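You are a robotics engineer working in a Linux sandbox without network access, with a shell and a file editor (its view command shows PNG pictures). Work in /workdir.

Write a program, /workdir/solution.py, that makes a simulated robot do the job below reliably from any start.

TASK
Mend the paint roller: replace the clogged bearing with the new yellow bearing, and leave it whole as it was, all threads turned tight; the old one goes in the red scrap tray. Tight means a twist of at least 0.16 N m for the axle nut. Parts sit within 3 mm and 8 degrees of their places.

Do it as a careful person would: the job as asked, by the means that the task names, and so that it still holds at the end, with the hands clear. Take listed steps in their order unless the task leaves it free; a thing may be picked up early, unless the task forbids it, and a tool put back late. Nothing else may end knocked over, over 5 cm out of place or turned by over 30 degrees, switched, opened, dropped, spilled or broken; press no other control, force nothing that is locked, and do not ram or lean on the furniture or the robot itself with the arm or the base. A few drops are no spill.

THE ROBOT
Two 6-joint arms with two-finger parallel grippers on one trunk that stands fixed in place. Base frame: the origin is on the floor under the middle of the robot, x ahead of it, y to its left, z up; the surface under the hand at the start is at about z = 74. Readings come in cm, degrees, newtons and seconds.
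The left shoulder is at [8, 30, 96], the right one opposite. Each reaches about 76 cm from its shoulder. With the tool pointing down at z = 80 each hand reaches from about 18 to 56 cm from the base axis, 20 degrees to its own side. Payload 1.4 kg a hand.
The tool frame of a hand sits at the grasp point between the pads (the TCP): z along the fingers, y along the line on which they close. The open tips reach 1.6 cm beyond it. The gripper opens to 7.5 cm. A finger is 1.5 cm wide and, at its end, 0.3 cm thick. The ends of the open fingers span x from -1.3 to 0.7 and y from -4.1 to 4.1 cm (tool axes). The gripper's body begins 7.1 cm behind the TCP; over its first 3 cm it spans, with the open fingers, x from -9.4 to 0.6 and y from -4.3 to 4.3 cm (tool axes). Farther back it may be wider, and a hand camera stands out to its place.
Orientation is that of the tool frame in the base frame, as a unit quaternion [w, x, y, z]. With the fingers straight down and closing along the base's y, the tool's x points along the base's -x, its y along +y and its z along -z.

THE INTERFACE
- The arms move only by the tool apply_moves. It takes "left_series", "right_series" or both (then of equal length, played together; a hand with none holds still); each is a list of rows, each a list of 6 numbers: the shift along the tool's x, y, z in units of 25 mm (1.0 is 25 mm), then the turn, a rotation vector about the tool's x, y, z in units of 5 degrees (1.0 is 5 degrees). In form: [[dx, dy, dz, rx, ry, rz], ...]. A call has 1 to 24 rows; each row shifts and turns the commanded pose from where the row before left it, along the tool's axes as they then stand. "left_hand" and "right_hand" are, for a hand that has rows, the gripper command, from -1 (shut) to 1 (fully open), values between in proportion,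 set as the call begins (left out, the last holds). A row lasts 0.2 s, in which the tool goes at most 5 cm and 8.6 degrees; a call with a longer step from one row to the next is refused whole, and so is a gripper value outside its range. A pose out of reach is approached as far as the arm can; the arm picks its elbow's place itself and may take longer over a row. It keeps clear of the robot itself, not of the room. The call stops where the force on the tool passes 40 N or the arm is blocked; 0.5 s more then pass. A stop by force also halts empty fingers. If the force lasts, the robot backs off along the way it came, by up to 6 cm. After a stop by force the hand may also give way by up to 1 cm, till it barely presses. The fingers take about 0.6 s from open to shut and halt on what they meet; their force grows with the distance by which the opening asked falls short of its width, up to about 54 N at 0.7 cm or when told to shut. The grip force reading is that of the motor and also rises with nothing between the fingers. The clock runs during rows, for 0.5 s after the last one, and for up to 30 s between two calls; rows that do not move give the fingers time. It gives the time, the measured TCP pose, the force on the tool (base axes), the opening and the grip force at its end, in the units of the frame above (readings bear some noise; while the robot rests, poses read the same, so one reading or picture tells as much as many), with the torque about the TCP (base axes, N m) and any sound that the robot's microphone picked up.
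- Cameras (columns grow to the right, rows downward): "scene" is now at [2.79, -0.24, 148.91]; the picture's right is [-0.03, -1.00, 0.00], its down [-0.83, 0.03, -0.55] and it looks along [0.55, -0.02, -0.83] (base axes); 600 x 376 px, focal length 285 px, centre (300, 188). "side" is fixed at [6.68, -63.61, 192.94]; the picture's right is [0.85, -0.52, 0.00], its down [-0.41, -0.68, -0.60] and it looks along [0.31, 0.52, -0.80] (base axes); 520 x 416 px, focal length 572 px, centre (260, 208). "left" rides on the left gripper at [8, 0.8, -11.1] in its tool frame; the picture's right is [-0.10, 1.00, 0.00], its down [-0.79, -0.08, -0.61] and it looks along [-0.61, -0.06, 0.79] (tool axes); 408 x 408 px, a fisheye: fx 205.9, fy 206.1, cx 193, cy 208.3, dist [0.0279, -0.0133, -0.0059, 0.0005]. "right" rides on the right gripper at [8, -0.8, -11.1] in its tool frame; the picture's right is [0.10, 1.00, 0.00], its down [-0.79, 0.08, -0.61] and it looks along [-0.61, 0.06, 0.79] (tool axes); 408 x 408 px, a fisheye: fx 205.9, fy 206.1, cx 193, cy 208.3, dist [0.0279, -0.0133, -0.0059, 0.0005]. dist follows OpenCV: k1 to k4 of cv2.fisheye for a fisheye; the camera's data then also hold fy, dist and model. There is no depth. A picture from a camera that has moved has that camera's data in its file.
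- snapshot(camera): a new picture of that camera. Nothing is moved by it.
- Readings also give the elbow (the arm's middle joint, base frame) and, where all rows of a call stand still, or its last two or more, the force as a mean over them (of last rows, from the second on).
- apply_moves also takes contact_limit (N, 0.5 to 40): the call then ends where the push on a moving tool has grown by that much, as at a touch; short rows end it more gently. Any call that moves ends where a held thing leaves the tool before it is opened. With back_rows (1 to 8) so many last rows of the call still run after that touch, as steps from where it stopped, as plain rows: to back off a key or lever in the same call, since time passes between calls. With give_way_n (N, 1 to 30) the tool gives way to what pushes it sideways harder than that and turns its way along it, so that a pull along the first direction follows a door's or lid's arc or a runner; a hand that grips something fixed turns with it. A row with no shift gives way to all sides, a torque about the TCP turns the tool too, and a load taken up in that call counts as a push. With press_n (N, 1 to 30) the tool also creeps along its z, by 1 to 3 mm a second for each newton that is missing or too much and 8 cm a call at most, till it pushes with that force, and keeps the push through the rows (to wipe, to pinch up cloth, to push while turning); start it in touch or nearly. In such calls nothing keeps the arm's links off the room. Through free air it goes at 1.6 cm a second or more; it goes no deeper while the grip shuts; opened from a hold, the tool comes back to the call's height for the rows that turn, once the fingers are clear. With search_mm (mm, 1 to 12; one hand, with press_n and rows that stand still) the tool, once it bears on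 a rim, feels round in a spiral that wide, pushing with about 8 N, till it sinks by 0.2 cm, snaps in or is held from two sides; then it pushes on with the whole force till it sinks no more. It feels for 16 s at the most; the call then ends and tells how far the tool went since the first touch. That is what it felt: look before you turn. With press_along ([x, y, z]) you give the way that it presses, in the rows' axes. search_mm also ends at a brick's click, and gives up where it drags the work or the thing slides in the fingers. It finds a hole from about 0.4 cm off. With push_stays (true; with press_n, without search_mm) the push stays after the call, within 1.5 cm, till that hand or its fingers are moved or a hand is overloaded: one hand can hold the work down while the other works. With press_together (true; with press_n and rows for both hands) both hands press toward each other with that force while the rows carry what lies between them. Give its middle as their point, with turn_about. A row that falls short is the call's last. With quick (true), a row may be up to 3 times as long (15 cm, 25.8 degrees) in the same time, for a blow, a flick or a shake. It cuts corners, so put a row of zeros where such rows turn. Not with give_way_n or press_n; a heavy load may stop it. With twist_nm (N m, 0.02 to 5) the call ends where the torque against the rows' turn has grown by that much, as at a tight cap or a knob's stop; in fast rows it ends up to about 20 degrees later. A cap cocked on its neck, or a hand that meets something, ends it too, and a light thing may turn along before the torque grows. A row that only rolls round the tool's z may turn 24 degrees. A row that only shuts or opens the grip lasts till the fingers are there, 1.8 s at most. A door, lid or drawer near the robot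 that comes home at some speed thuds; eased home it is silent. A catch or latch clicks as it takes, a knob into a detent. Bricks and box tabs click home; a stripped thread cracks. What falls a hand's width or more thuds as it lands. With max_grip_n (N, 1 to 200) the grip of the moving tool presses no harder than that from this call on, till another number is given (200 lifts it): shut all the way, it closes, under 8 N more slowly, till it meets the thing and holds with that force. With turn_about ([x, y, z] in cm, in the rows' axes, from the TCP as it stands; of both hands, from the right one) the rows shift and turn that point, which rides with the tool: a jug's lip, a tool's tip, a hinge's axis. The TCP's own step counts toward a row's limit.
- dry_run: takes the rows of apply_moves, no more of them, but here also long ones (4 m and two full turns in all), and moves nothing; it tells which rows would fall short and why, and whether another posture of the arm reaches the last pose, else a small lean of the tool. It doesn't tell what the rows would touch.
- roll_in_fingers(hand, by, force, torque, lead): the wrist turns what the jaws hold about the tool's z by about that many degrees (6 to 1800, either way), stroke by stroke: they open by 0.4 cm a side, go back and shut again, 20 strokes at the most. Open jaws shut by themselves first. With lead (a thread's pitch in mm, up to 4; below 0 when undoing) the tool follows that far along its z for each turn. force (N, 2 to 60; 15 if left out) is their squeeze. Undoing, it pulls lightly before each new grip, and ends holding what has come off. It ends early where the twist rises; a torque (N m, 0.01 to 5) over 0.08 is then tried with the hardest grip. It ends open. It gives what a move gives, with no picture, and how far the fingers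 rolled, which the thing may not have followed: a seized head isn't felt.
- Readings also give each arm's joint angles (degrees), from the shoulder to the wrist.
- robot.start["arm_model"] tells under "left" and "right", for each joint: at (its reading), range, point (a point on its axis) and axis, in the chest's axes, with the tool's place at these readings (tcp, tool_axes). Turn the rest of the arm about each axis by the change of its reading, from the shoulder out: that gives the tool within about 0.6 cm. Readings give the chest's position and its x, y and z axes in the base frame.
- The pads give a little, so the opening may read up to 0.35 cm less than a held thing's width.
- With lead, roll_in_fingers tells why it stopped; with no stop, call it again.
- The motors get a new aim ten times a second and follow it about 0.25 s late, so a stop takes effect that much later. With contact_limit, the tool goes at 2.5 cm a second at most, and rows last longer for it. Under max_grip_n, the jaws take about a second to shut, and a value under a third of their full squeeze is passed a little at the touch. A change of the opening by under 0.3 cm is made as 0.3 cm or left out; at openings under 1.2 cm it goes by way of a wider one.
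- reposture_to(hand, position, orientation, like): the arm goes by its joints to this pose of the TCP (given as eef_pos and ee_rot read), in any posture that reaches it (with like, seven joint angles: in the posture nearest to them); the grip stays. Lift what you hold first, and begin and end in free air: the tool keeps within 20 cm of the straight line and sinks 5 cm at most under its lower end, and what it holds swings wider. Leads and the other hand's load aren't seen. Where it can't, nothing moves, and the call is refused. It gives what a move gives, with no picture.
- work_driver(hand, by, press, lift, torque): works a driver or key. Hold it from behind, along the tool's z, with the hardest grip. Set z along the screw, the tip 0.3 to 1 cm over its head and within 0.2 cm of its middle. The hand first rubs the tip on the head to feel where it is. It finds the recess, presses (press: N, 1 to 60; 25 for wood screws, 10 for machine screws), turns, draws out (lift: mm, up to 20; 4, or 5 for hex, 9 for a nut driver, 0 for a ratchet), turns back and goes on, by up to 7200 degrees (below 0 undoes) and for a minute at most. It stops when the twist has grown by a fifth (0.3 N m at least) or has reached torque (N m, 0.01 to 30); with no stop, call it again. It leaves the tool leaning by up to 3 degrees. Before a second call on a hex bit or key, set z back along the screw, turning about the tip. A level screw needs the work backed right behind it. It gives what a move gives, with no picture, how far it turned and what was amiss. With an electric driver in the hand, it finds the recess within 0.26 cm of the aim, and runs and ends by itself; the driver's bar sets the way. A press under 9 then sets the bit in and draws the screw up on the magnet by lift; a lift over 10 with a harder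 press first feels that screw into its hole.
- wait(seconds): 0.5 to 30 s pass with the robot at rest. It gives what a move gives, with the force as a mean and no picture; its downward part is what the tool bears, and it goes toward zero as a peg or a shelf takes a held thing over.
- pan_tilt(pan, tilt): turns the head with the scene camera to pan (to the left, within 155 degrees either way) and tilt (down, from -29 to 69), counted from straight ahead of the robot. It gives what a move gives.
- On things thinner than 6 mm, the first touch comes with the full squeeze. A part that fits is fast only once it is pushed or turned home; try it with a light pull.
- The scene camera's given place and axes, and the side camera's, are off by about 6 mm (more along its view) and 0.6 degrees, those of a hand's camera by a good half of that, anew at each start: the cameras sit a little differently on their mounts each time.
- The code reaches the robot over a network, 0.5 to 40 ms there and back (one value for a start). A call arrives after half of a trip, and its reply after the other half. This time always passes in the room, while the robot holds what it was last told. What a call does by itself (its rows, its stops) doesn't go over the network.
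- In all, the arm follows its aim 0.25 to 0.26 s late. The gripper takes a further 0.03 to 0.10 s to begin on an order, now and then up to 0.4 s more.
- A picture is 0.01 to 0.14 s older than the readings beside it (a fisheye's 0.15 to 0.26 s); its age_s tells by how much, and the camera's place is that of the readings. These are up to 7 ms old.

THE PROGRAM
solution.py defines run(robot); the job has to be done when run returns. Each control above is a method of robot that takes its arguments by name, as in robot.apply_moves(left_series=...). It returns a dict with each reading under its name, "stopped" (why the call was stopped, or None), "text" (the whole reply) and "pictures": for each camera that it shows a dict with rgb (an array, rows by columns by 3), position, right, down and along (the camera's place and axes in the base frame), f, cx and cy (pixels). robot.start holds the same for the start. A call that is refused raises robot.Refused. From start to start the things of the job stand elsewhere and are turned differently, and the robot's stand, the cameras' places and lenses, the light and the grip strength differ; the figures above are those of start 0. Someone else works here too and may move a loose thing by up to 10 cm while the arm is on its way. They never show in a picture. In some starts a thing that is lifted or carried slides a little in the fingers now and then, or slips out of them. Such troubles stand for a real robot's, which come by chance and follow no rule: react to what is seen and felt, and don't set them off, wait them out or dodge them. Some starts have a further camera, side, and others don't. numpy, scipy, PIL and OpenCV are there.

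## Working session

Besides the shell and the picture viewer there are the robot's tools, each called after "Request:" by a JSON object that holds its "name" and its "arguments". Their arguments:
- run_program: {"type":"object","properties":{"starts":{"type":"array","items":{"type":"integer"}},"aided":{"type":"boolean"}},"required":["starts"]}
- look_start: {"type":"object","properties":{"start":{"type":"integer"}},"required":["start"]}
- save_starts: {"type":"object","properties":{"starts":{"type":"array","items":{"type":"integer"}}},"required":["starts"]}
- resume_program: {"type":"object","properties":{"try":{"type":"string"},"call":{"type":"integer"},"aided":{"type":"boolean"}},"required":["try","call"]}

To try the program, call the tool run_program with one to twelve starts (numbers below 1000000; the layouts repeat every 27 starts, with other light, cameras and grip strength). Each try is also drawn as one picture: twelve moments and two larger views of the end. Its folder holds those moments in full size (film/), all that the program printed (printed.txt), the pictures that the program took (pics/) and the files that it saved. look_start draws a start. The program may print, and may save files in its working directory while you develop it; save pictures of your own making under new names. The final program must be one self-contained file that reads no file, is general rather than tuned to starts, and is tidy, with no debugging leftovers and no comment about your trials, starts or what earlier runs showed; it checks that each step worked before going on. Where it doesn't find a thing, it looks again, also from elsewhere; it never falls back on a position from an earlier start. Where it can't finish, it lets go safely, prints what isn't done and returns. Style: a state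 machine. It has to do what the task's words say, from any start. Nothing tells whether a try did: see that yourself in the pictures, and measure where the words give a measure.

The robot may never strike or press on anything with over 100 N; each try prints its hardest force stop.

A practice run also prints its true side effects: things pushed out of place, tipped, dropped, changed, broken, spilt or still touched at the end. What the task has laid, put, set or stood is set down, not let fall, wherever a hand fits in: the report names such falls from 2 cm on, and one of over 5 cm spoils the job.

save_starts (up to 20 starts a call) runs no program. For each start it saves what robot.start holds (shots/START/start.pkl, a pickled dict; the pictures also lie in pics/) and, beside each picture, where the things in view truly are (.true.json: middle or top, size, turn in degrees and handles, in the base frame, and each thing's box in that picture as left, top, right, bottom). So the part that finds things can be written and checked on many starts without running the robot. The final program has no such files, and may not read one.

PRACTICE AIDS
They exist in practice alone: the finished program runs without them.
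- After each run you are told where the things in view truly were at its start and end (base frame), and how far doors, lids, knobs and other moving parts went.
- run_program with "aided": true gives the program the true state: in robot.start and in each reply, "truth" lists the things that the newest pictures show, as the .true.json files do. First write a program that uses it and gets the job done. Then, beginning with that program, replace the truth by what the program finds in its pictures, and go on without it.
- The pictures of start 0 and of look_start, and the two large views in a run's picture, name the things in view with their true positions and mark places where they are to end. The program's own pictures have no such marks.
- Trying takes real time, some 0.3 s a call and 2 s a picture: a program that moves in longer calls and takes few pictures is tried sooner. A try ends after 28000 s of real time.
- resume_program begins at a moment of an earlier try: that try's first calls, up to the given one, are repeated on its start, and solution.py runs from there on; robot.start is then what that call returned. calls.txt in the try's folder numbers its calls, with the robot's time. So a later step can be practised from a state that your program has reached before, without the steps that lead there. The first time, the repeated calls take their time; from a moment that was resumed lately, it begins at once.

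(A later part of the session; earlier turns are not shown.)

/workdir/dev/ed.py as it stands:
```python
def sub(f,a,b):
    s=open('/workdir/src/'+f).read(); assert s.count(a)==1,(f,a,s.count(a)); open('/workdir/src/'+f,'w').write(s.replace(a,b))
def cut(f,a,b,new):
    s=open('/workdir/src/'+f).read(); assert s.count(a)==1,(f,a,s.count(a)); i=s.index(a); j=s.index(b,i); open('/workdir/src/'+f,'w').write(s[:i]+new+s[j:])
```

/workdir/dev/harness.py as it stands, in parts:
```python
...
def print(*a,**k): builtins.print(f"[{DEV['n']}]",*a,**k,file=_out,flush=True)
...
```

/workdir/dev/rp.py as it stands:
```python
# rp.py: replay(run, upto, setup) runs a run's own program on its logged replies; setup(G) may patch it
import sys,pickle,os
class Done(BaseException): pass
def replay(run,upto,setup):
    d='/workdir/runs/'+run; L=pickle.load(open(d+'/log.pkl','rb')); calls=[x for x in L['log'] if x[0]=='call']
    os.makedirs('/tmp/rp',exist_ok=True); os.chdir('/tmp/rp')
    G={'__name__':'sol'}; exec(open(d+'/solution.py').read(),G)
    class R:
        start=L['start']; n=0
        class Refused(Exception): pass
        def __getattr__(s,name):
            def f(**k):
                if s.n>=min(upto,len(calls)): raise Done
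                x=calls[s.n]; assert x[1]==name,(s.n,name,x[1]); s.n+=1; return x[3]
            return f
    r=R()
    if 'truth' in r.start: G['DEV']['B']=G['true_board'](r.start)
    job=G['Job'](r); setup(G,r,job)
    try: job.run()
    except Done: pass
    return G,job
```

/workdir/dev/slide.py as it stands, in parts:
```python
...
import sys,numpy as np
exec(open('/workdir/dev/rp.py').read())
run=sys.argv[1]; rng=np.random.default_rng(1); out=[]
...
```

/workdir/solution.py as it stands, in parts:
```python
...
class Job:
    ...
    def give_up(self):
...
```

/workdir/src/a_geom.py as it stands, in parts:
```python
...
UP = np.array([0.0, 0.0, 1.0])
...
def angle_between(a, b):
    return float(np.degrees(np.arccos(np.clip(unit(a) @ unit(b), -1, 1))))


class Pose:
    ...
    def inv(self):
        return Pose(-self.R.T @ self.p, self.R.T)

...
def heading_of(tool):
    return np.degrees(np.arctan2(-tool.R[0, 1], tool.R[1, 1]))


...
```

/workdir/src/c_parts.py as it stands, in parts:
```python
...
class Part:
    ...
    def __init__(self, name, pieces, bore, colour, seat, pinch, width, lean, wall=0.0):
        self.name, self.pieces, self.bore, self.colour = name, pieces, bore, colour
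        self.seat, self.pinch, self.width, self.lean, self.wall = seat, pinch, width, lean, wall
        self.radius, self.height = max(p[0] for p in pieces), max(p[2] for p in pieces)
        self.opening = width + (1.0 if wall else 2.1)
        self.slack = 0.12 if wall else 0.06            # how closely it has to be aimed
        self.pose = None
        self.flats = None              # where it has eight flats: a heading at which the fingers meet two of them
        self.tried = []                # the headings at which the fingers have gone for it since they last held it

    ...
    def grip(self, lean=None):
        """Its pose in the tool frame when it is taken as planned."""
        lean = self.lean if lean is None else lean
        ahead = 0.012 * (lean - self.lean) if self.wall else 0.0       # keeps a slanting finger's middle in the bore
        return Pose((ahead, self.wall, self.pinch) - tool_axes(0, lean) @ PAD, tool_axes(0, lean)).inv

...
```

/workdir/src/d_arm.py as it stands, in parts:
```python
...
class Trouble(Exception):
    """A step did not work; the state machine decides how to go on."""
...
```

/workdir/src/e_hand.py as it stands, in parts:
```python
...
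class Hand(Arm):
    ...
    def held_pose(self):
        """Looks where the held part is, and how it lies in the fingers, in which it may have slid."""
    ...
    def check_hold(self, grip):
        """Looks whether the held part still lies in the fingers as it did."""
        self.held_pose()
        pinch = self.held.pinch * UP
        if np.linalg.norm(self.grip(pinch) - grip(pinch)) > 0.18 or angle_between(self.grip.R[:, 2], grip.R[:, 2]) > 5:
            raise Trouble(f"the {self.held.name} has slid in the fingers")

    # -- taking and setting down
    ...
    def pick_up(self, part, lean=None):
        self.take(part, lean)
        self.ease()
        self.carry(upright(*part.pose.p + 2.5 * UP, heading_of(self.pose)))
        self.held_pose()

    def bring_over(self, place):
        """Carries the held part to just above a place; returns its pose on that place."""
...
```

Request:
{"name": "resume_program", "arguments": {"try": "056_start430", "call": 337, "aided": true}}

```text
start 430: the program ran to its end; ended at 803 s after 183 calls; force stops 0; side effects: none; picture: runs/064_start430/film.png
truly, at the start (base frame, cm): new yellow bearing middle [45.2, -4.6, 75.7], turned 104.0 degrees; short roller sleeve middle [48.0, 18.0, 83.3], turned -90.0 degrees; black end bearing middle [48.0, 18.0, 88.3], turned -90.0 degrees; axle nut middle [48.0, 18.0, 89.7], turned -90.0 degrees; clogged bearing middle [48.0, 18.0, 78.7], turned -90.0 degrees; roller scrap top [56.0, -33.5, 75.3], turned -90.0 degrees; red scrap tray middle [56.0, -33.5, 76.0], turned -90.0 degrees; clamped roller frame middle [55.7, 18.0, 82.6], turned -90.0 degrees; roller work board middle [57.0, -8.0, 74.4], turned -90.0 degrees; wax pot middle [79.7, 27.0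, 77.1], turned -90.0 degrees; green touch-up pot middle [79.7, 19.0, 77.5], turned -90.0 degrees
truly, at the end (base frame, cm): new yellow bearing middle [48.0, 18.0, 78.7], turned -16.0 degrees; orange roller core middle [50.9, 9.3, 79.9], turned -109.0 degrees; short roller sleeve middle [50.8, 9.2, 79.8], turned -108.0 degrees; black end bearing middle [44.9, 31.4, 74.5], turned -65.0 degrees; axle nut middle [52.6, 31.5, 74.7], turned -67.0 degrees; clogged bearing middle [44.0, 2.9, 75.7], turned 31.0 degrees; roller scrap top [56.0, -33.5, 75.3], turned -90.0 degrees; clamped roller frame middle [55.8, 18.0, 82.6], turned -90.0 degrees; roller work board middle [57.0, -8.0, 74.4], turned -90.0 degrees; green touch-up pot middle [79.7, 19.0, 77.5], turned -90.0 degrees; red scrap tray middle [56.0, -33.5, 76.0], turned -90.0 degrees; wax pot middle [79.7, 27.0, 77.1], turned -90.0 degrees; orange touch-up pot middle [89.7, 19.0, 77.5], turned -90.0 degrees
```

```bash
cd /workdir && cat runs/064_start430/out.txt | cut -c1-200 | grep -v settle | head -120
```

```text
[3]      fit new bearing [ -3.92 -15.23  17.69] tilt 9.2 moved [-0.01 -0.02  0.01] agree 0.95 col 1.00 | err [-0.09  0.08 -0.18] tilt 9 foot 17.4
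[3] Trouble: the new bearing has slid in the fingers.
[4]    TRUE clogged bearing [ -4.  -15.1   0.8] tilt 0 foot 0.0 | believed [ -4.   -14.99   0.  ]
[4]    TRUE new bearing [ -3.9 -15.2  18.7] tilt 9 foot 17.4 | believed [ -3.92 -15.23  17.69]
[4]    TRUE sleeve [ 2.8 -8.8  4.9] tilt 0 foot 0.0 | believed [ 2.7  -8.75  0.  ]
[4]    TRUE end bearing [-3.1 13.4 -0.4] tilt 0 foot -0.9 | believed [-3.19 13.04 -0.9 ]
[4]    TRUE nut [ 4.6 13.5 -0.2] tilt 0 foot -0.9 | believed [ 4.44 13.11 -0.9 ]
[4] recover
[4]  set_down [ -4. -23.   0.]
[4]   travel [ -4.4  -23.25   4.79]
[7]      fit new bearing [ -3.1  -19.25  10.24] tilt 4.7 moved [0.02 0.03 0.04] agree 0.98 col 0.91 | err [-0.13  0.12 -0.11] tilt 5 foot 10.1
[10]      fit new bearing [ -3.66 -22.58   2.94] tilt 0.6 moved [0.01 0.   0.05] agree 0.93 col 0.95 | err [ 0.04  0.12 -0.01] tilt 1 foot 2.9
[11]     after carry part [ -3.98 -22.87   0.75] lag [ 0.3  0.9 -0.1 -0.3 -0.5 -0.3] F [0.6, 1.2, 0.9] T [0.09, 0.03, 0.0] w 2.52 7.5
[12]     after carry part [ -3.99 -22.9    0.07] lag [ 0.2  0.9  0.2 -1.  -0.5  0.3] F [-3.6, 5.3, 2.1] T [-0.02, 0.02, -0.02] w 2.52 7.4
[14]      fit new bearing [ -4.05 -22.85   0.05] tilt 0.1 moved [-0.01 -0.01  0.03] agree 0.90 col 0.94 | err [-0.05  0.05  0.  ] tilt 1 foot 0.0
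[14]   let_go new bearing [ -4.05 -22.85   0.  ]
[19]      fit new bearing [ -4.05 -22.74   0.  ] tilt 0.1 moved [-0.    0.11  0.  ] agree 0.93 col 1.00 | err [-0.05  0.16  0.05] tilt 0 foot 0.0
[19] inspect
[19]  park
[19]  travel [-6.47  1.82 21.25]
[24]  travel [-5.12 11.92 21.25]
[27]      fit end bearing [-3.21 13.4  -0.91] tilt 0.1 moved [-0.02  0.36 -0.01] agree 1.00 col 1.00 | err [-0.11 -0.    0.04] tilt 0 foot -0.9
[27]      fit nut [ 4.52 13.46 -0.9 ] tilt 0.0 moved [ 0.08  0.35 -0.  ] agree 1.00 col 0.97 | err [-0.08 -0.04  0.05] tilt 0 foot -0.9
[27]  travel [-9.8  -6.17 21.25]
[30]      fit clogged bearing [ -3.98 -15.05  -0.  ] tilt 0.1 moved [ 0.02 -0.06 -0.  ] agree 0.80 col 1.00 | err [0.02 0.05 0.05] tilt 0 foot 0.0
[30]      fit new bearing [ -4.01 -22.97  -0.  ] tilt 0.1 moved [ 0.04 -0.23 -0.  ] agree 0.90 col 1.00 | err [-0.   -0.07  0.05] tilt 0 foot 0.0
[30]      fit sleeve [ 2.76 -8.79 -0.01] tilt 0.3 moved [ 0.06 -0.04 -0.01] agree 0.96 col 0.96 | err [-0.06  0.03  0.04] tilt 0 foot 0.0
[30] search
[30]  park
[30] put_on
[30]  fetch new bearing left (-12,)
[30]   park
[30]   approach new bearing -12 0.0
[31]    travel [ -4.26 -23.1    4.81]
[35]      fit new bearing [ -4.05 -22.77   0.02] tilt 0.2 moved [-0.05  0.2   0.02] agree 1.00 col 1.00 | err [-0.05  0.12  0.07] tilt 0 foot 0.0
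[39]      fit new bearing [ -4.06 -22.74   0.01] tilt 0.1 moved [-0.    0.03  0.01] agree 0.82 col 1.00 | err [-0.06  0.16  0.06] tilt 0 foot 0.0
[48]     = approach True
[50]     after shut tcp [ -4.27 -22.92   2.49] lag [-0.  -0.1  0.2 -0.1 -0.  -0.1] F [-2.7, 2.3, 0.7] T [0.03, -0.01, 0.03] w 2.5 16.6
[52]      fit new bearing [ -4.06 -22.63   0.02] tilt 0.1 moved [-0.01  0.11  0.02] agree 0.66 col 1.00 | err [-0.06  0.16 -0.03] tilt 0 foot 0.0
[54]     after shut part [ -4.   -22.73   0.03] lag [-0.  -0.1  0.1 -0.   0.  -0. ] F [-0.1, 0.5, 0.5] T [-0.01, -0.02, 0.01] w 2.52 8.1
[55]     after carry part [ -4.18 -22.72   2.13] lag [-0.  -1.6  0.2 -0.1 -0.2 -0. ] F [-1.7, 1.3, -1.3] T [-0.03, -0.08, -0.01] w 2.47 3.9
[57]      fit new bearing [ -4.04 -22.56   2.05] tilt 0.5 moved [ 0.15  0.05 -0.04] agree 0.80 col 1.00 | err [0.07 0.13 0.5 ] tilt 1 foot 1.5
[57]      fit new bearing [ -4.08 -22.57   1.78] tilt 0.7 moved [ 0.11  0.04 -0.31] agree 0.90 col 1.00 | err [0.01 0.12 0.23] tilt 1 foot 1.5
[57]  travel [-0.07  0.5  19.23]
[60]      fit new bearing [ -4.11 -22.54  11.66] tilt 0.8 moved [ 0.01  0.03 -0.05] agree 0.87 col 1.00 | err [0.1  0.15 0.41] tilt 1 foot 11.2
[63]      fit new bearing [ -4.06 -18.65  17.61] tilt 7.6 moved [ 0.   -0.05 -0.06] agree 0.88 col 1.00 | err [-0.01  0.25  0.25] tilt 8 foot 17.0
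[66]      fit new bearing [ -4.5  -12.19  16.87] tilt 13.7 moved [-0.02 -0.03 -0.06] agree 0.93 col 1.00 | err [-0.13  0.17  0.19] tilt 14 foot 15.9
[69]      fit new bearing [-5.34 -8.41 16.57] tilt 15.5 moved [ 0.04 -0.01 -0.05] agree 0.90 col 0.97 | err [-0.14  0.11  0.08] tilt 16 foot 15.6
[69] Trouble: the new bearing has slid in the fingers.
[70]    TRUE clogged bearing [ -4.  -15.1   0.8] tilt 0 foot 0.0 | believed [ -3.98 -15.05   0.  ]
[70]    TRUE new bearing [-5.4 -8.4 17.3] tilt 16 foot 15.6 | believed [-5.34 -8.41 16.57]
[70]    TRUE sleeve [ 2.8 -8.8  4.9] tilt 0 foot 0.0 | believed [ 2.76 -8.79  0.  ]
[70]    TRUE end bearing [-3.1 13.4 -0.4] tilt 0 foot -0.9 | believed [-3.21 13.4  -0.9 ]
[70]    TRUE nut [ 4.6 13.5 -0.2] tilt 0 foot -0.9 | believed [ 4.52 13.46 -0.9 ]
[70] recover
[70]  set_down [ -4. -23.   0.]
[70]   travel [ -4.39 -23.24   5.22]
[73]      fit new bearing [ -3.67 -11.95  11.95] tilt 13.2 moved [ 0.02  0.01 -0.03] agree 0.98 col 1.00 | err [-0.09  0.1   0.07] tilt 14 foot 11.1
[76]      fit new bearing [ -3.12 -16.55   7.  ] tilt 7.0 moved [-0.04  0.   -0.03] agree 0.97 col 1.00 | err [-0.05  0.14  0.04] tilt 8 foot 6.5
[79]      fit new bearing [ -4.07 -22.5    2.37] tilt 0.6 moved [-0.   -0.03 -0.  ] agree 0.98 col 1.00 | err [0.04 0.1  0.22] tilt 1 foot 2.1
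[80]     after carry part [ -3.88 -22.99   0.82] lag [ 0.3  0.5  1.  -0.9  0.5 -0.3] F [-0.1, -1.1, 0.9] T [0.0, 0.06, 0.02] w 2.47 3.4
[81]     after carry part [ -3.88 -23.     0.23] lag [ 0.2  1.   0.8 -1.1  0.3  0.1] F [1.5, -0.6, 2.2] T [0.02, 0.13, 0.0] w 2.47 4.5
[83]      fit new bearing [ -3.92 -22.96   0.24] tilt 0.4 moved [-0.01 -0.   -0.  ] agree 0.98 col 1.00 | err [0.07 0.04 0.19] tilt 1 foot 0.0
[83]   let_go new bearing [ -3.92 -22.96   0.  ]
[88]      fit new bearing [ -3.98 -22.88   0.01] tilt 0.1 moved [-0.05  0.08  0.01] agree 1.00 col 1.00 | err [0.02 0.12 0.06] tilt 0 foot 0.0
[88] inspect
[88]  park
[88]  travel [-6.47  1.82 21.25]
[93]  travel [-5.12 11.92 21.25]
[96]      fit end bearing [-3.22 13.4  -0.9 ] tilt 0.0 moved [-0.01  0.01 -0.  ] agree 0.96 col 1.00 | err [-0.12  0.    0.05] tilt 0 foot -0.9
[96]      fit nut [ 4.52 13.47 -0.91] tilt 0.0 moved [-0.    0.01 -0.01] agree 1.00 col 0.94 | err [-0.08 -0.03  0.04] tilt 0 foot -0.9
[96]  travel [-9.8  -6.17 21.25]
[99]      fit clogged bearing [ -3.99 -15.07  -0.  ] tilt 0.1 moved [-0.01 -0.02 -0.  ] agree 0.81 col 1.00 | err [0.01 0.03 0.05] tilt 0 foot 0.0
[99]      fit new bearing [ -3.93 -23.11  -0.  ] tilt 0.1 moved [ 0.04 -0.22 -0.  ] agree 0.82 col 1.00 | err [ 0.07 -0.11  0.05] tilt 0 foot 0.0
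[99]      fit sleeve [ 2.74 -8.79 -0.01] tilt 0.4 moved [-0.02 -0.01 -0.01] agree 0.96 col 0.97 | err [-0.08  0.03  0.04] tilt 0 foot 0.0
[99] search
[99]  park
[99] put_on
[99]  fetch new bearing left (-12,)
[99]   park
[99]   approach new bearing -12 0.0
[100]    travel [ -4.19 -23.24   4.81]
[104]      fit new bearing [ -3.98 -22.95   0.01] tilt 0.2 moved [-0.05  0.16  0.01] agree 1.00 col 1.00 | err [0.02 0.05 0.06] tilt 0 foot 0.0
[108]      fit new bearing [ -3.98 -22.92   0.02] tilt 0.1 moved [0.   0.03 0.02] agree 0.90 col 1.00 | err [0.02 0.08 0.07] tilt 0 foot 0.0
[113]     = approach True
[115]     after shut tcp [ -4.26 -23.03   2.42] lag [ 0.1 -0.1 -0.2  0.1  0.  -0. ] F [-2.1, 2.2, -0.1] T [-0.01, -0.03, 0.02] w 2.44 17.0
[117]      fit new bearing [ -4.04 -22.76   0.04] tilt 0.1 moved [-0.06  0.16  0.04] agree 0.88 col 1.00 | err [-0.04  0.14 -0.01] tilt 0 foot 0.0
[119]     after shut part [ -4.03 -22.84   0.05] lag [ 0.  -0.1 -0.2  0.1  0.  -0. ] F [-2.5, 2.6, 0.9] T [-0.04, -0.03, 0.01] w 2.47 7.4
[120]     after carry part [ -4.1  -22.7    1.99] lag [-0.  -1.3 -0.8  0.6 -0.2  0. ] F [1.0, -1.1, -2.4] T [-0.05, -0.08, -0.05] w 2.47 7.5
[122]      fit new bearing [ -4.12 -22.6    1.99] tilt 0.7 moved [0.04 0.02 0.06] agree 0.83 col 1.00 | err [-0.02  0.19  0.04] tilt 1 foot 1.9
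[122]  travel [-0.07  0.33 19.06]
[125]      fit new bearing [ -3.98 -22.83  12.24] tilt 0.3 moved [0.03 0.   0.02] agree 1.00 col 0.99 | err [ 0.02  0.17 -0.01] tilt 0 foot 12.2
[128]      fit new bearing [ -3.98 -18.87  17.96] tilt 7.7 moved [-0.01 -0.02 -0.01] agree 0.95 col 0.96 | err [-0.03  0.13 -0.  ] tilt 8 foot 17.7
[131]      fit new bearing [ -4.27 -12.34  17.28] tilt 14.2 moved [-0.02 -0.   -0.  ] agree 0.97 col 1.00 | err [-0.09  0.12 -0.09] tilt 14 foot 16.5
[134]      fit new bearing [-5.11 -8.47 16.93] tilt 16.4 moved [ 0.02 -0.   -0.02] agree 0.97 col 0.99 | err [-0.01  0.06 -0.06] tilt 17 foot 16.1
[137]      fit new bearing [-4.44 -6.14 17.28] tilt 14.0 moved [-0.02  0.01  0.01] agree 0.90 col 1.00 | err [-0.04  0.1  -0.1 ] tilt 14 foot 16.8
[140]      fit new bearing [-2.15 -3.46 18.15] tilt 7.0 moved [-0.01 -0.02  0.04] agree 1.00 col 1.00 | err [-0.05  0.04 -0.1 ] tilt 8 foot 17.8
[143]     after shut part [-0.04 -0.13 16.78] lag [-0.2 -0.9  0.3 -0.5 -0.4  0.4] F [2.6, -0.5, -0.4] T [0.06, -0.03, -0.06] w 2.44 15.8
[145]      fit new bearing [-0.02 -0.11 16.88] tilt 0.9 moved [-0.01 -0.01  0.01] agree 1.00 col 1.00 | err [-0.02 -0.    0.03] tilt 0 foot 16.9
[145]  slip_over [-0.08  0.01] 15.25 94.22969552100926
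[146]     after carry part [-0.11  0.13 15.36] lag [-0.1 -0.7 -0.4  0.1  0.4  0.3] F [-0.3, -0.2, -1.2] T [-0.04, 0.04, -0.01] w 2.44 15.5
[146]   align [-0.05  0.01 15.55] 0.06 3
[151]      fit new bearing [ 0.05  0.23 15.65] tilt 0.6 moved [-0.   -0.01  0.02] agree 1.00 col 1.00 | err [-0.06  0.03  0.  ] tilt 1 foot 15.6
[162]      fit new bearing [-0.07  0.02 15.49] tilt 1.0 moved [-0.   -0.    0.01] agree 1.00 col 1.00 | err [-0.09  0.03  0.03] tilt 1 foot 15.4
[165]      fit new bearing [-0.1   0.01 14.8 ] tilt 1.2 moved [ 0.   -0.   -0.01] agree 0.98 col 1.00 | err [0.   0.02 0.05] tilt 1 foot 14.7
[165]     after tap part [-0.1  -0.03 14.8 ] lag [ 0.1  1.  -0.1 -0.  -0.  -0. ] F [-0.7, -0.4, 0.8] T [0.07, 0.08, -0.03] w 2.42 16.3
[165]     = tap 14.8
[165]     = slip_over [-0.08  0.01]
[165] seat
[167]     after carry part [ 0.03 -0.09  3.86] lag [ 0.3  0.8  0.5 -0.7  0.8  0.5] F [0.4, 0.9, 2.1] T [-0.06, 0.06, -0.03] w 2.42 16.5
[167]  align [ 0.   -0.02  3.4 ] 0.1 2
[175]      fit new bearing [-0.06  0.03  3.36] tilt 0.6 moved [-0.02 -0.02  0.02] agree 0.88 col 0.99 | err [-0.06  0.03  0.01] tilt 1 foot 3.3
[176]     after carry part [-0.04 -0.04  3.  ] lag [ 0.3  1.1  0.2 -0.8  0.7  0.3] F [-1.5, 0.9, 3.8] T [0.02, 0.02, 0.05] w 2.42 16.5
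[178]      fit new bearing [-0.05  0.02  3.04] tilt 0.1 moved [-0.    0.01  0.04] agree 0.90 col 0.99 | err [-0.05  0.03 -0.01] tilt 1 foot 3.0
[178]  let_go new bearing [ 0.   -0.02  3.  ]
[183]      fit new bearing [-0.06  0.07  3.01] tilt 0.1 moved [-0.06  0.07  0.01] agree 1.00 col 1.00 | err [-0.06  0.07  0.06] tilt 0 foot 3.0
```

```bash
cd /workdir && cat > dev/slide2.py <<'E'
import sys,numpy as np
exec(open('/workdir/dev/rp.py').read())
run=sys.argv[1]
def setup(G,r,job):
    H=G['Hand']; pu=H.pick_up; tk=H.take; UP=G['UP']; st={}
    def take(self,*a,**k):
        x=tk(self,*a,**k); st['g']=self.grip; return x
    def pick_up(self,part,*a):
        pu(self,part,*a); g0,g1=st['g'],self.grip; pinch=part.pinch*UP
        d=g0.inv(g1(pinch))-pinch
        print('%.2f'%np.linalg.norm(d),run,r.n,'%-16s'%part.name,d.round(2),'%.1f'%G['angle_between'](g1.R[:,2],g0.R[:,2]),flush=True)
    H.take=take; H.pick_up=pick_up
replay(run,10**6,setup)
E
for r in $(ls runs | grep ^056_); do echo $r; done | timeout 570 xargs -P 2 -I{} sh -c 'python3 dev/slide2.py {} > /tmp/sl_{}.txt 2>&1'; cat /tmp/sl_056*.txt | sort -r | head -30; cat /tmp/sl_056*.txt | wc -l
```

```text
0.44 056_start427 765 clogged bearing  [ 0.31  0.03 -0.31] 0.3
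0.09 056_start428 748 clogged bearing  [ 0.07  0.02 -0.05] 0.5
0.07 056_start432 515 nut              [ 0.05 -0.01 -0.04] 0.3
0.07 056_start430 336 new bearing      [-0.04 -0.    0.06] 0.8
0.07 056_start427 500 end bearing      [ 0.05 -0.01 -0.05] 0.7
0.06 056_start445 390 sleeve           [-0.03 -0.    0.05] 0.3
0.06 056_start433 625 nut              [ 0.05 -0.01 -0.03] 0.4
0.06 056_start433 474 sleeve           [-0.03  0.    0.05] 0.2
0.05 056_start445 333 new bearing      [-0.03  0.    0.04] 0.6
0.05 056_start433 554 end bearing      [ 0.04 -0.   -0.03] 0.6
0.05 056_start432 461 end bearing      [ 0.04 -0.01 -0.03] 0.8
0.05 056_start431 326 new bearing      [-0.04 -0.01  0.02] 0.6
0.05 056_start429 552 nut              [ 0.04 -0.01 -0.04] 0.4
0.05 056_start428 526 nut              [ 0.03 -0.01 -0.04] 0.3
0.04 056_start432 390 sleeve           [ 0.03 -0.01  0.01] 0.7
0.04 056_start432 314 new bearing      [-0.03  0.01  0.02] 0.8
0.04 056_start431 362 new bearing      [-0.01  0.01  0.04] 0.5
0.04 056_start429 762 clogged bearing  [-0.03  0.02 -0.01] 0.7
0.04 056_start426 766 clogged bearing  [ 0.01  0.01 -0.03] 0.3
0.04 056_start426 507 nut              [ 0.03 -0.   -0.03] 0.2
0.04 056_start426 387 sleeve           [ 0.03 -0.01 -0.02] 0.3
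0.03 056_start445 739 clogged bearing  [ 0.01  0.02 -0.01] 0.7
0.03 056_start444 725 clogged bearing  [ 0.02  0.01 -0.02] 0.4
0.03 056_start444 468 end bearing      [ 0.03  0.01 -0.02] 0.3
0.03 056_start444 389 sleeve           [ 0.03 -0.02 -0.01] 0.3
0.03 056_start444 322 new bearing      [-0.02  0.01  0.01] 0.8
0.03 056_start433 358 new bearing      [-0.02  0.01  0.02] 0.5
0.03 056_start432 761 clogged bearing  [ 0.01 -0.01 -0.03] 0.4
0.03 056_start428 328 new bearing      [-0.02  0.    0.03] 0.7
0.03 056_start427 546 nut              [ 0.02 -0.   -0.02] 0.0
52
```

```bash
cd /workdir && python3 - <<'E'
exec(open('/workdir/dev/ed.py').read())
sub('e_hand.py','''        """Looks whether the held part still lies in the fingers as it did."""
        self.held_pose()
        pinch = self.held.pinch * UP
        if np.linalg.norm(self.grip(pinch) - grip(pinch)) > 0.18 or angle_between(self.grip.R[:, 2], grip.R[:, 2]) > 5:
            raise Trouble(f"the {self.held.name} has slid in the fingers")
''','''        """Looks whether the held part still lies in the fingers as it did; if not, it is to be taken anew."""
        self.held_pose()
        part, pinch = self.held, self.held.pinch * UP
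        slid = np.linalg.norm(self.grip(pinch) - grip(pinch)) > 0.18 or angle_between(self.grip.R[:, 2], grip.R[:, 2]) > 5
        if slid and part.retakes:
            part.retakes -= 1
            raise Trouble(f"the {part.name} has slid in the fingers")
''')
sub('e_hand.py','''heading_of(self.pose)))
        self.held_pose()

    def bring_over''','''heading_of(self.pose)))
        self.check_hold(self.grip)

    def bring_over''')
sub('c_parts.py','''        self.tried = []  ''','''        self.retakes = 3               # how often it is yet to be taken anew after sliding in the fingers
        self.tried = []  ''')
E
cat dev/st.sh; (timeout 550 python3 dev/mock.py 12,13,21 2>&1 | tail -12)
```

```text
cat /tmp/st[12].txt | cut -c1-3 | sort | uniq -c; cat /tmp/st[12].txt | grep -o "{[^}]*}" | grep -v "not where\|held thing" | sort | uniq -c | sort -rn; grep -h "^BAD" /tmp/st[12].txt | cut -c1-300
OK  12 None [] right 525 calls 21s r:nut>8,-20 r:end>13,-14 r:sle>15,-23 r:clo>4,-14 r:clo>8,-52 DONE | 0.4 3.0 3.5 12.9 14.0
OK  13 None [] right 519 calls 21s r:nut>3,-21 r:end>9,-16 r:sle>15,-9 r:clo>1,-14 r:clo>8,-52 DONE | 0.4 3.0 3.5 12.9 14.0
OK  21 None [] left 542 calls 18s l:nut>5,13 l:end>-3,13 l:sle>-4,-10 l:clo>-4,-24 l:new>2,18 r:clo>8,-52 DONE | 0.4 3.0 3.5 12.9 14.0
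```

```bash
cd /workdir && (timeout 560 python3 dev/mock.py stress 0 12 > /tmp/st1.txt 2>&1 & timeout 560 python3 dev/mock.py stress 12 24 > /tmp/st2.txt 2>&1; wait); bash dev/st.sh; cat src/a_geom.py | head -60
```

```text
     24 OK 
from contextlib import suppress

import cv2
import numpy as np
from scipy.ndimage import map_coordinates
from scipy.spatial.transform import Rotation

UP = np.array([0.0, 0.0, 1.0])
FINGERS_DOWN = np.diag([-1.0, 1.0, -1.0])
REAL_JOINTS = [0, 1, 3, 4, 5, 6]


# ---------------------------------------------------------------- geometry

def unit(v):
    v = np.asarray(v, float)
    return v / np.maximum(np.linalg.norm(v, axis=-1, keepdims=True), 1e-12)


def turn(vector):
    """The matrix of a rotation vector in degrees."""
    return cv2.Rodrigues(np.radians(np.asarray(vector, float)))[0]


def turn_of(matrix):
    """The rotation vector, in degrees, of a matrix."""
    return np.degrees(Rotation.from_matrix(matrix).as_rotvec())


def angle_between(a, b):
    return float(np.degrees(np.arccos(np.clip(unit(a) @ unit(b), -1, 1))))


class Pose:
    """A place p and axes R; `a @ b` chains two poses, `a(points)` maps points."""

    def __init__(self, p=(0, 0, 0), R=np.eye(3)):
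        self.p, self.R = np.array(p, float), np.array(R, float)

    def __matmul__(self, other):
        return Pose(self(other.p), self.R @ other.R)

    def __call__(self, points):
        return np.asarray(points, float) @ self.R.T + self.p

    @property
    def inv(self):
        return Pose(-self.R.T @ self.p, self.R.T)

    def shifted(self, by):
        return Pose(self.p + by, self.R)

    def nudged(self, step):
        """Shifted by step[:3] and turned about its own place by step[3:], in the outer axes."""
        return Pose(self.p + step[:3], turn(step[3:]) @ self.R)

    def step_to(self, other):
        return np.r_[other.p - self.p, turn_of(other.R @ self.R.T)]
```

```bash
cd /workdir && sed -n 60,291p src/a_geom.py; cat src/b_board.py
```

```text
def upright(x, y, z, heading=0.0):
    return Pose((x, y, z), turn([0, 0, heading]))


def tool_axes(heading, lean=0.0):
    """Fingers down, the camera behind them as seen along `heading`; `lean` points them ahead."""
    return turn([0, 0, heading]) @ turn([0, -lean, 0]) @ FINGERS_DOWN


def wrapped(angle):
    return (angle + 180) % 360 - 180


def heading_of(tool):
    return np.degrees(np.arctan2(-tool.R[0, 1], tool.R[1, 1]))


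def derivative(function, size, step=1e-2):
    """The Jacobian at zero of a function of `size` numbers, along a new last axis."""
    base = function(np.zeros(size))
    return np.stack([(function(e * step) - base) / step for e in np.eye(size)], -1)


class Cylinder:
    """A solid about the z axis of a pose."""

    def __init__(self, pose, radius, low, high):
        self.pose, self.radius, self.low, self.high = pose, radius, low, high

    def distance(self, points):
        x, y, z = self.pose.inv(points).T
        return np.maximum(np.hypot(x, y) - self.radius, np.maximum(self.low - z, z - self.high))

    def hides(self, points, eye, depth=1.0):
        """Which lines of sight meet it, up to `depth` times the way to their points."""
        eye = self.pose.inv(eye)
        way = self.pose.inv(points) - eye
        ends = np.sort((np.array([self.low + 0.01, self.high - 0.01]) - eye[2]) / (way[:, 2:] + 1e-9), axis=1)
        first, last = np.maximum(ends[:, 0], 0), np.minimum(ends[:, 1], depth)
        nearest = np.clip(-(way[:, :2] @ eye[:2]) / ((way[:, :2] ** 2).sum(1) + 1e-9), first, last)
        return (first < last) & (np.linalg.norm(eye[:2] + way[:, :2] * nearest[:, None], axis=1) < self.radius - 0.01)


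class Box:
    """A solid between two corners, along the axes of a pose."""

    def __init__(self, pose, low, high):
        self.pose, self.corners = pose, np.array([low, high], float)

    def distance(self, points):
        points = self.pose.inv(points)
        return np.maximum(self.corners[0] - points, points - self.corners[1]).max(1)

    def hides(self, points, eye, depth=1.0):
        eye = self.pose.inv(eye)
        ends = np.sort((self.corners - eye)[:, None] / (self.pose.inv(points) - eye + 1e-9), axis=0)
        return np.maximum(ends[0].max(1), 0) < np.minimum(ends[1].min(1), depth)


class Kinematics:
    def __init__(self, start, side):
        model = start["arm_model"][side]
        chest = Pose(start["chest position"], np.array(start["chest axes"]).T)
        self.home = np.array(model["at"])[REAL_JOINTS]
        self.limits = np.array(model["range"])[REAL_JOINTS]
        self.points = chest(np.array(model["point"])[REAL_JOINTS])
        self.axes = unit(np.array(model["axis"])[REAL_JOINTS] @ chest.R.T)
        self.tool = chest @ Pose(model["tcp"], Rotation.from_matrix(np.array(model["tool_axes"]).T).as_matrix())

    def chain(self, q):
        """The tool's pose, and each joint's place and axis."""
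        link, points, axes = Pose(), [], []
        for point, axis, angle in zip(self.points, self.axes, q - self.home):
            points.append(link(point))
            axes.append(link.R @ axis)
            R = turn(axis * angle)
            link = link @ Pose(point - R @ point, R)
        return link @ self.tool, np.array(points), np.array(axes)

    def pose(self, q):
        return self.chain(q)[0]

    def solve(self, goal, seed):
        """The joint angles nearest to `seed` for a pose, and whether they get there."""
        q = np.array(seed, float)
        for _ in range(40):
            pose, points, axes = self.chain(q)
            error = pose.step_to(goal)
            if np.abs(error).max() < 2e-3:
                return q, True
            J = np.vstack([np.radians(np.cross(axes, pose.p - points)).T, axes.T])
            step = np.linalg.solve(J.T @ J + 1e-4 * np.eye(6), J.T @ error)
            q += step * min(1.0, 20 / np.abs(step).max())
            q[2] = max(q[2], 5.0)
        return q, False

    def margin(self, q):
        """Degrees left to the nearest joint limit or to a stretched elbow."""
        return min((q - self.limits[:, 0]).min(), (self.limits[:, 1] - q).min(), (q[2] - 20) / 2)


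# ---------------------------------------------------------------- pictures

class View:
    """A picture with its lens and its camera's pose."""

    def __init__(self, picture):
        level = np.percentile(np.mean(picture["rgb"], 2), 80) + 1          # cameras differ widely in their exposure
        self.rgb = np.float32(picture["rgb"] * (np.clip(level, 140, 185) / level))
        axes = np.array([picture["right"], picture["down"], picture["along"]]).T
        self.pose = Pose(picture["position"], Rotation.from_matrix(axes).as_matrix())
        self.focal = np.array([picture["f"], picture.get("fy", picture["f"])])
        self.centre = np.array([picture["cx"], picture["cy"]]) - 0.5
        self.fisheye = picture["dist"] if picture.get("model") == "fisheye" else None
        self.free = np.ones(self.rgb.shape[:2], bool)
        self.tints, self.screens = None, []        # screens: solids that hide things in this picture alone

    def bend(self, angle):
        k, a = self.fisheye, angle * angle
        return 1 + a * (k[0] + a * (k[1] + a * (k[2] + a * k[3])))

    def project(self, points, pose=None):
        pose = pose or self.pose
        X = (np.asarray(points, float) - pose.p) @ pose.R
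        if self.fisheye is None:
            return X[..., :2] / np.maximum(X[..., 2:], 1e-3) * self.focal + self.centre
        r = np.hypot(X[..., 0], X[..., 1]) + 1e-12
        angle = np.minimum(np.arctan2(r, X[..., 2]), 1.5)
        return X[..., :2] * (angle * self.bend(angle) / r)[..., None] * self.focal + self.centre

    def rays(self, pixels):
        m = (np.asarray(pixels, float) - self.centre) / self.focal
        if self.fisheye is None:
            return unit(np.concatenate([m, np.ones_like(m[..., :1])], -1)) @ self.pose.R.T
        bent = np.linalg.norm(m, axis=-1, keepdims=True) + 1e-12
        angle = bent
        for _ in range(6):
            angle = bent / self.bend(angle)
        return np.concatenate([m * np.sin(angle) / bent, np.cos(angle)], -1) @ self.pose.R.T

    def on_level(self, pixels, z):
        rays = self.rays(pixels)
        return self.pose.p + rays * (z - self.pose.p[2]) / np.minimum(rays[..., 2:], -1e-3)

    def look_up(self, image, pixels, outside=0):
        i = np.round(pixels).astype(int)
        h, w = image.shape[:2]
        inside = (i[..., 0] >= 0) & (i[..., 0] < w) & (i[..., 1] >= 0) & (i[..., 1] < h)
        values = image[np.clip(i[..., 1], 0, h - 1), np.clip(i[..., 0], 0, w - 1)]
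        values[~inside] = outside
        return values

    def sees(self, points, solids, pose=None):
        pose = pose or self.pose
        seen = self.look_up(self.free, self.project(points, pose), False)
        for solid in solids + self.screens:
            seen &= ~solid.hides(points, pose.p, 0.965)
        return seen

    def normals(self, points, tangents, outward, pose=None):
        """The unit directions in the picture that cross edges outward."""
        pixels = self.project(points, pose)
        along = self.project(points + 0.01 * tangents, pose) - pixels
        normals = unit(np.c_[along[:, 1], -along[:, 0]])
        side = ((self.project(points + 0.01 * outward, pose) - pixels) * normals).sum(1)
        return normals * np.where(side < 0, -1, 1)[:, None]


def blur(image, sigma):
    return cv2.GaussianBlur(np.asarray(image, np.float32), (0, 0), sigma)


def sample(image, pixels):
    return map_coordinates(image, [pixels[..., 1], pixels[..., 0]], order=1, mode="nearest")


def line_points(a, b, count):
    a, b = np.array(a, float), np.array(b, float)
    return a + (b - a) * ((np.arange(count) + 0.5) / count)[:, None]


def steepest_drop(image, pixels, normals, reach, least):
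    """How far along each normal the image falls most steeply, and where there is such an edge.

    In an image with several channels, the fall is from the colour inside to the colour outside.
    """
    t = np.arange(-reach - 1, reach + 1.01, 0.25)
    line = pixels[:, None] + normals[:, None] * t[None, :, None]
    beside = np.c_[-normals[:, 1], normals[:, 0]][:, None]
    profile = np.stack([sum(sample(channel, line + beside * k) for k in (-1, 0, 1)) / 3
                        for channel in np.moveaxis(np.atleast_3d(image), 2, 0)], -1)
    way = unit(profile[:, 0] - profile[:, -1]) if image.ndim == 3 else np.ones((len(pixels), 1))
    drop = np.einsum("ptc,pc->pt", profile[:, :-6] - profile[:, 6:], way)
    k = np.clip(drop.argmax(1), 1, drop.shape[1] - 2)
    a, b, c = (drop[np.arange(len(k)), k + d] for d in (-1, 0, 1))
    peak = np.clip(0.5 * (a - c) / np.minimum(a - 2 * b + c, -1e-6), -1, 1)
    return t[3:-3][k] + 0.25 * peak, (b >= a) & (b >= c) & (b > least)


def fit_outline(view, outline, spread, inside, edges, least, weight, stages=((4, 1.5), (3, 0.8), (2, 0.4), (2, 0.3))):
    """Fits a model's outline to a picture, from a guess with the covariance `spread`.

    outline(step) gives what is in sight after a step from the guess: a function from steps to its pixels, and the
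    normals. A random search on the image `inside`, high within the outline, comes first; then the `edges` refine it.
    Returns the step, the information on it, and the share of the outline that lies on an edge.
    """
    size = len(spread)
    prior, step = np.linalg.inv(spread), np.zeros(size)
    pixels_at, normals = outline(step)
    if len(normals) < 20:
        return step, np.zeros((size, size)), 0.0
    if inside is not None:
        pixels, J, random = pixels_at(step)[::2], derivative(pixels_at, size)[::2], np.random.default_rng(0)
        for width, margin in ((1.3, 3), (0.4, 2), (0.15, 1.5)):
            trials = step + random.multivariate_normal(np.zeros(size), spread * width ** 2, 2000)
            moved, across = pixels + np.einsum("pij,tj->tpi", J, trials), margin * normals[::2]
            contrast = (view.look_up(inside, moved - across) - view.look_up(inside, moved + across)).mean(1)
            step = trials[(contrast - 0.004 * np.einsum("ti,ij,tj->t", trials, prior, trials)).argmax()]
    for reach, scale in stages:
        pixels_at, normals = outline(step)
        if len(normals) < 20:
            return step, np.zeros((size, size)), 0.0
        offsets, found = steepest_drop(edges, pixels_at(step), normals, reach, least)
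        A = np.einsum("pi,pij->pj", normals, derivative(lambda d: pixels_at(step + d), size))[found]
        more, b = np.zeros(size), offsets[found]
        for _ in range(8):
            w = weight / (1 + ((b - A @ more) / scale) ** 2)
            information = A.T @ (A * w[:, None])
            more = np.linalg.solve(information + prior, A.T @ (w * b) - prior @ step)
        step = step + more
    return step, information, (np.abs(b - A @ more) < 0.75).sum() / max(len(normals), 30)


# ---------------------------------------------------------------- the board and the fingers in a picture
# Work frame: the origin is on the board's top under the axle, x points along the handle, z up.

BOARD_HEIGHT = 74.9                # about, in the base frame
BOARD = (-8.0, 26.0, -57.0, 5.0)
PLATE = (-3.48, 19.05, -3.98, 3.98)
TABLE_TOP, PLATE_TOP = -0.9, 0.8
HANDLE, HANDLE_HEIGHT = (7.0, 19.0, -1.2, 1.2), 9.3
BOARD_EDGE_Z = (-0.37, 0.0)        # the height of the outline where a side faces the camera, and where not
PLATE_EDGE_Z = (0.54, PLATE_TOP)

# A finger's outline in the tool frame, y counted outward from its pad.
FINGER_BACK = np.array([[-0.77, 0, 0.95], [-1.67, 0, -0.1], [-2.32, 0, -1.15], [-3.07, 0, -2.35]])
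FINGER_FRONT = np.array([[0.86, 0.165, 0.75], [0.86, 0.45, -1.05], [0.86, 0.786, -2.15],
                         [0.86, 1.476, -3.75], [0.86, 2.016, -5.05]])


def slab_edges(bounds, heights, spacing, eye):
    """Points on the outline of a flat box, and their outward normals."""
    x0, x1, y0, y1 = bounds
    corners = np.array([(x0, y0), (x1, y0), (x1, y1), (x0, y1), (x0, y0)])
    points, normals = [], []
    for a, b in zip(corners[:-1], corners[1:]):
        outward = unit([b[1] - a[1], a[0] - b[0], 0])
        z = heights[0] if (eye[:2] - a) @ outward[:2] > 0 else heights[1]
        points.append(line_points((*a, z), (*b, z), int(np.linalg.norm(b - a) / spacing))[1:-1])
        normals.append(np.tile(outward, (len(points[-1]), 1)))
    return np.vstack(points), np.vstack(normals)


def woodiness(view):
    warmth = (view.rgb[..., 0] - view.rgb[..., 2]) / (view.rgb.sum(2) + 30)
    return blur(np.clip((warmth - 0.03) / 0.12, 0, 1), 1.2)


def inset(bounds, points):
    """How far points lie inside a rectangle."""
    x0, x1, y0, y1 = bounds
    x, y = points[..., 0], points[..., 1]
    return np.minimum(np.minimum(x - x0, x1 - x), np.minimum(y - y0, y1 - y))


def level_grid(bounds, spacing, z=0.0):
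    x0, x1, y0, y1 = bounds
    x, y = np.meshgrid(np.arange(x0, x1 + 1e-6, spacing), np.arange(y0, y1 + 1e-6, spacing), indexing="ij")
    return np.stack([x, y, np.full(x.shape, float(z))], -1)


def mean_over(image, region):
    """At each pixel, the image's mean over a region about it."""
    return cv2.filter2D(np.asarray(image, np.float32), -1, region / region.sum())


def find_board(view, robot_solids):
    """The work frame in the base frame, from a picture of the head's camera, or None."""
    grid = level_grid((-40, 130, -110, 110), 1.0, BOARD_HEIGHT)
    seen = view.sees(grid.reshape(-1, 3), robot_solids(Pose())).reshape(grid.shape[:2])
    wood = np.where(seen, view.look_up(woodiness(view), view.project(grid)), 0.5)
    bluish = blur(np.clip(5 * (view.rgb[..., 2] - view.rgb[..., 0]) / (view.rgb.sum(2) + 30) - 0.5, 0, 1), 1.0)
    blue = view.look_up(bluish, view.project(grid + HANDLE_HEIGHT * UP))
    best, board = -1.0, None
    for heading in range(0, 360, 3):
        near = upright(0, 0, 0, heading).inv(level_grid((-66, 66, -66, 66), 1.0))
        edge, plate = inset(BOARD, near), inset(PLATE, near)
        score = (mean_over(wood, abs(edge - 2) < 2) - mean_over(wood, abs(edge + 2) < 2)
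                 + 0.4 * (mean_over(wood, edge > 0) - mean_over(wood, plate > 0)) + mean_over(blue, inset(HANDLE, near) > 0))
        if score.max() > best:
            best, board = score.max(), upright(*grid.reshape(-1, 3)[score.argmax()], heading)

    camera = board.inv @ view.pose
    H = derivative(lambda d: camera.step_to(Pose().nudged(d).inv @ camera), 6)
    spread = np.eye(9) * 1e-4
    spread[:6, :6] = H @ np.diag(np.array([1.2, 1.2, 0.7, 0.5, 0.5, 2.0]) ** 2) @ H.T
    solids = frame_solids(Pose()) + [Cylinder(Pose(), 2.8, 3, 15)] + robot_solids(board)
    step, _, agreement = fit_camera(view, camera, np.zeros(3), spread, solids)
    fitted = view.pose @ camera.nudged(step[:6]).inv
    if agreement > 0.55:
        return upright(*fitted.p[:2], (fitted.p[2] + 2 * BOARD_HEIGHT) / 3, turn_of(fitted.R)[2])


def fit_camera(view, camera, plate, spread, solids):
    """Fits a camera's pose and the base plate's place (x, y, heading) to the edges of the board and the plate."""
    board_points, board_normals = slab_edges(BOARD, BOARD_EDGE_Z, 0.7, camera.p)
    plate_points, plate_normals = slab_edges(PLATE, PLATE_EDGE_Z, 0.4, camera.p)
    outward = np.vstack([board_normals, -plate_normals])

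    def points_at(step):
        x, y, heading = plate + step[6:]
        return np.vstack([board_points, upright(x, y, 0, heading)(plate_points)])

    def outline(step):
        points, pose = points_at(step), camera.nudged(step[:6])
        seen = view.sees(points, solids, pose)
        normals = view.normals(points, np.cross(outward, UP), outward, pose)[seen]
        return lambda s: view.project(points_at(s)[seen], camera.nudged(s[:6])), normals

    rough = (np.diag(spread).reshape(3, 3).sum(1) > (0.2, 0.8, 1.0)).any()
    warmth = blur(view.rgb[..., 0] - view.rgb[..., 2], 0.7)
    return fit_outline(view, outline, spread, woodiness(view) if rough else None, warmth, 12, 3.0,
                       ((6, 2.5), (4, 1.5), (3, 0.8), (2, 0.4), (2, 0.3)))


def fit_mount(view, given, width):
    """The camera's true pose in the tool frame, from the outline of the open fingers, and the share that agrees."""
    points, tangents, outward = [], [], []
    for side in (-1, 1):
        for edge, out in ((FINGER_BACK, -side), (FINGER_FRONT, side)):
            corners = (edge + [0, width / 2, 0]) * [1, side, 1]
            for a, b in zip(corners[:-1], corners[1:]):
                points.append(line_points(a, b, 6))
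                tangents.append(np.tile(unit(b - a), (6, 1)))
                outward.append(np.tile([0.0, out, 0.0], (6, 1)))
    points, tangents, outward = np.vstack(points), np.vstack(tangents), np.vstack(outward)

    def outline(step):
        return lambda s: view.project(points, given.nudged(s)), view.normals(points, tangents, outward, given.nudged(step))

    darkness = -blur(np.minimum(view.rgb.mean(2), 110), 0.7)
    step, _, agreement = fit_outline(view, outline, np.eye(6), None, darkness, 12, 1 / 6,
                                     ((14, 4), (8, 2), (4, 1), (3, 0.5), (3, 0.5)))
    return given.nudged(step), agreement


def hand_mask(view, mount, width):
    """The pixels of a hand camera that lie in the lens's circle and are not covered by the gripper."""
    h, w = view.rgb.shape[:2]
    covered = np.zeros((h, w), np.uint8)
    for side in (-1, 1):
        finger = np.vstack([[[0.2, 0, 1.6], [0.8, 0.2, 1.6]], FINGER_FRONT, [[0.86, 2.5, -7.0], [0.86, 0, -7.0], [-6, 0, -6.0]],
                            FINGER_BACK[::-1]])
        outline = view.project((finger + [0, width / 2, 0]) * [1, side, 1], mount)
        cv2.fillConvexPoly(covered, cv2.convexHull(np.round(outline).astype(np.int32)), 1)
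    rail = view.project(line_points((0.8, -7, -6.6), (0.8, 7, -6.6), 15), mount)
    body = np.vstack([rail, [[rail[-1, 0] - 40, h], [rail[0, 0] + 40, h]]])
    cv2.fillPoly(covered, [np.round(body).astype(np.int32)], 1)
    rows, columns = np.mgrid[:h, :w]
    in_circle = np.hypot(columns - view.centre[0], rows - view.centre[1]) < 1.04 * view.focal[0]
    in_circle &= (np.minimum(rows, h - 1 - rows) > 3) & (np.minimum(columns, w - 1 - columns) > 3)
    return in_circle & (cv2.dilate(covered, np.ones((5, 5), np.uint8)) == 0)
```

```bash
cd /workdir && python3 - <<'E'
s=open('src/a_geom.py').read()
print(s[:50].encode())
E
head -c 600 old/src_047/a_geom.py; ls old/src_047
```

```text
b'from contextlib import suppress\n\nimport cv2\nimport'
from contextlib import suppress

import cv2
import numpy as np
from scipy.ndimage import map_coordinates
from scipy.spatial.transform import Rotation

UP = np.array([0.0, 0.0, 1.0])
FINGERS_DOWN = np.diag([-1.0, 1.0, -1.0])
REAL_JOINTS = [0, 1, 3, 4, 5, 6]


# ---------------------------------------------------------------- geometry

def unit(v):
    v = np.asarray(v, float)
    return v / np.maximum(np.linalg.norm(v, axis=-1, keepdims=True), 1e-12)


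def turn(vector):
    """The matrix of a rotation vector in degrees."""
    return cv2.Rodrigues(np.radians(np.asarray(vector, float)))[0]


defa_geom.py
b_board.py
c_parts.py
d_arm.py
e_hand.py
f_job.py
```

```bash
cd /workdir && python3 - <<'E'
s=open('src/a_geom.py').read()
doc='''"""Mends the paint roller: swaps its clogged bearing for the new one, and lays the old one in the scrap tray.

The roller stands on its axle: bearing, sleeve with core, end bearing, nut. The state machine, Job, goes through

    survey, search, reserve                  find the board and the new bearing, share out the free room
    unscrew, take_off, set_aside             take the parts off, from the top down
    put_on, seat                             thread them on again, the new bearing first
    screw_on, tighten, centre_sleeve         turn the nut down and tight
    scrap, finish                            lay the clogged bearing in the tray, park the hands

Each step is checked by sight or by feel. One that fails leads to recover and inspect, which find out anew where
everything is, or at last to give_up. Lengths are in cm, angles in degrees.
"""
'''
if not s.startswith('"""'): open('src/a_geom.py','w').write(doc+s)
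E
cat src/*.py > solution.py && python3 -m py_compile solution.py && python3 -m pyflakes solution.py 2>&1 | head; rm -rf old/src_065; cp -r src old/src_065; wc -l solution.py; awk 'length>132' solution.py | wc -l
```

```text
python3.13: No module named pyflakes
1965 solution.py
0
```

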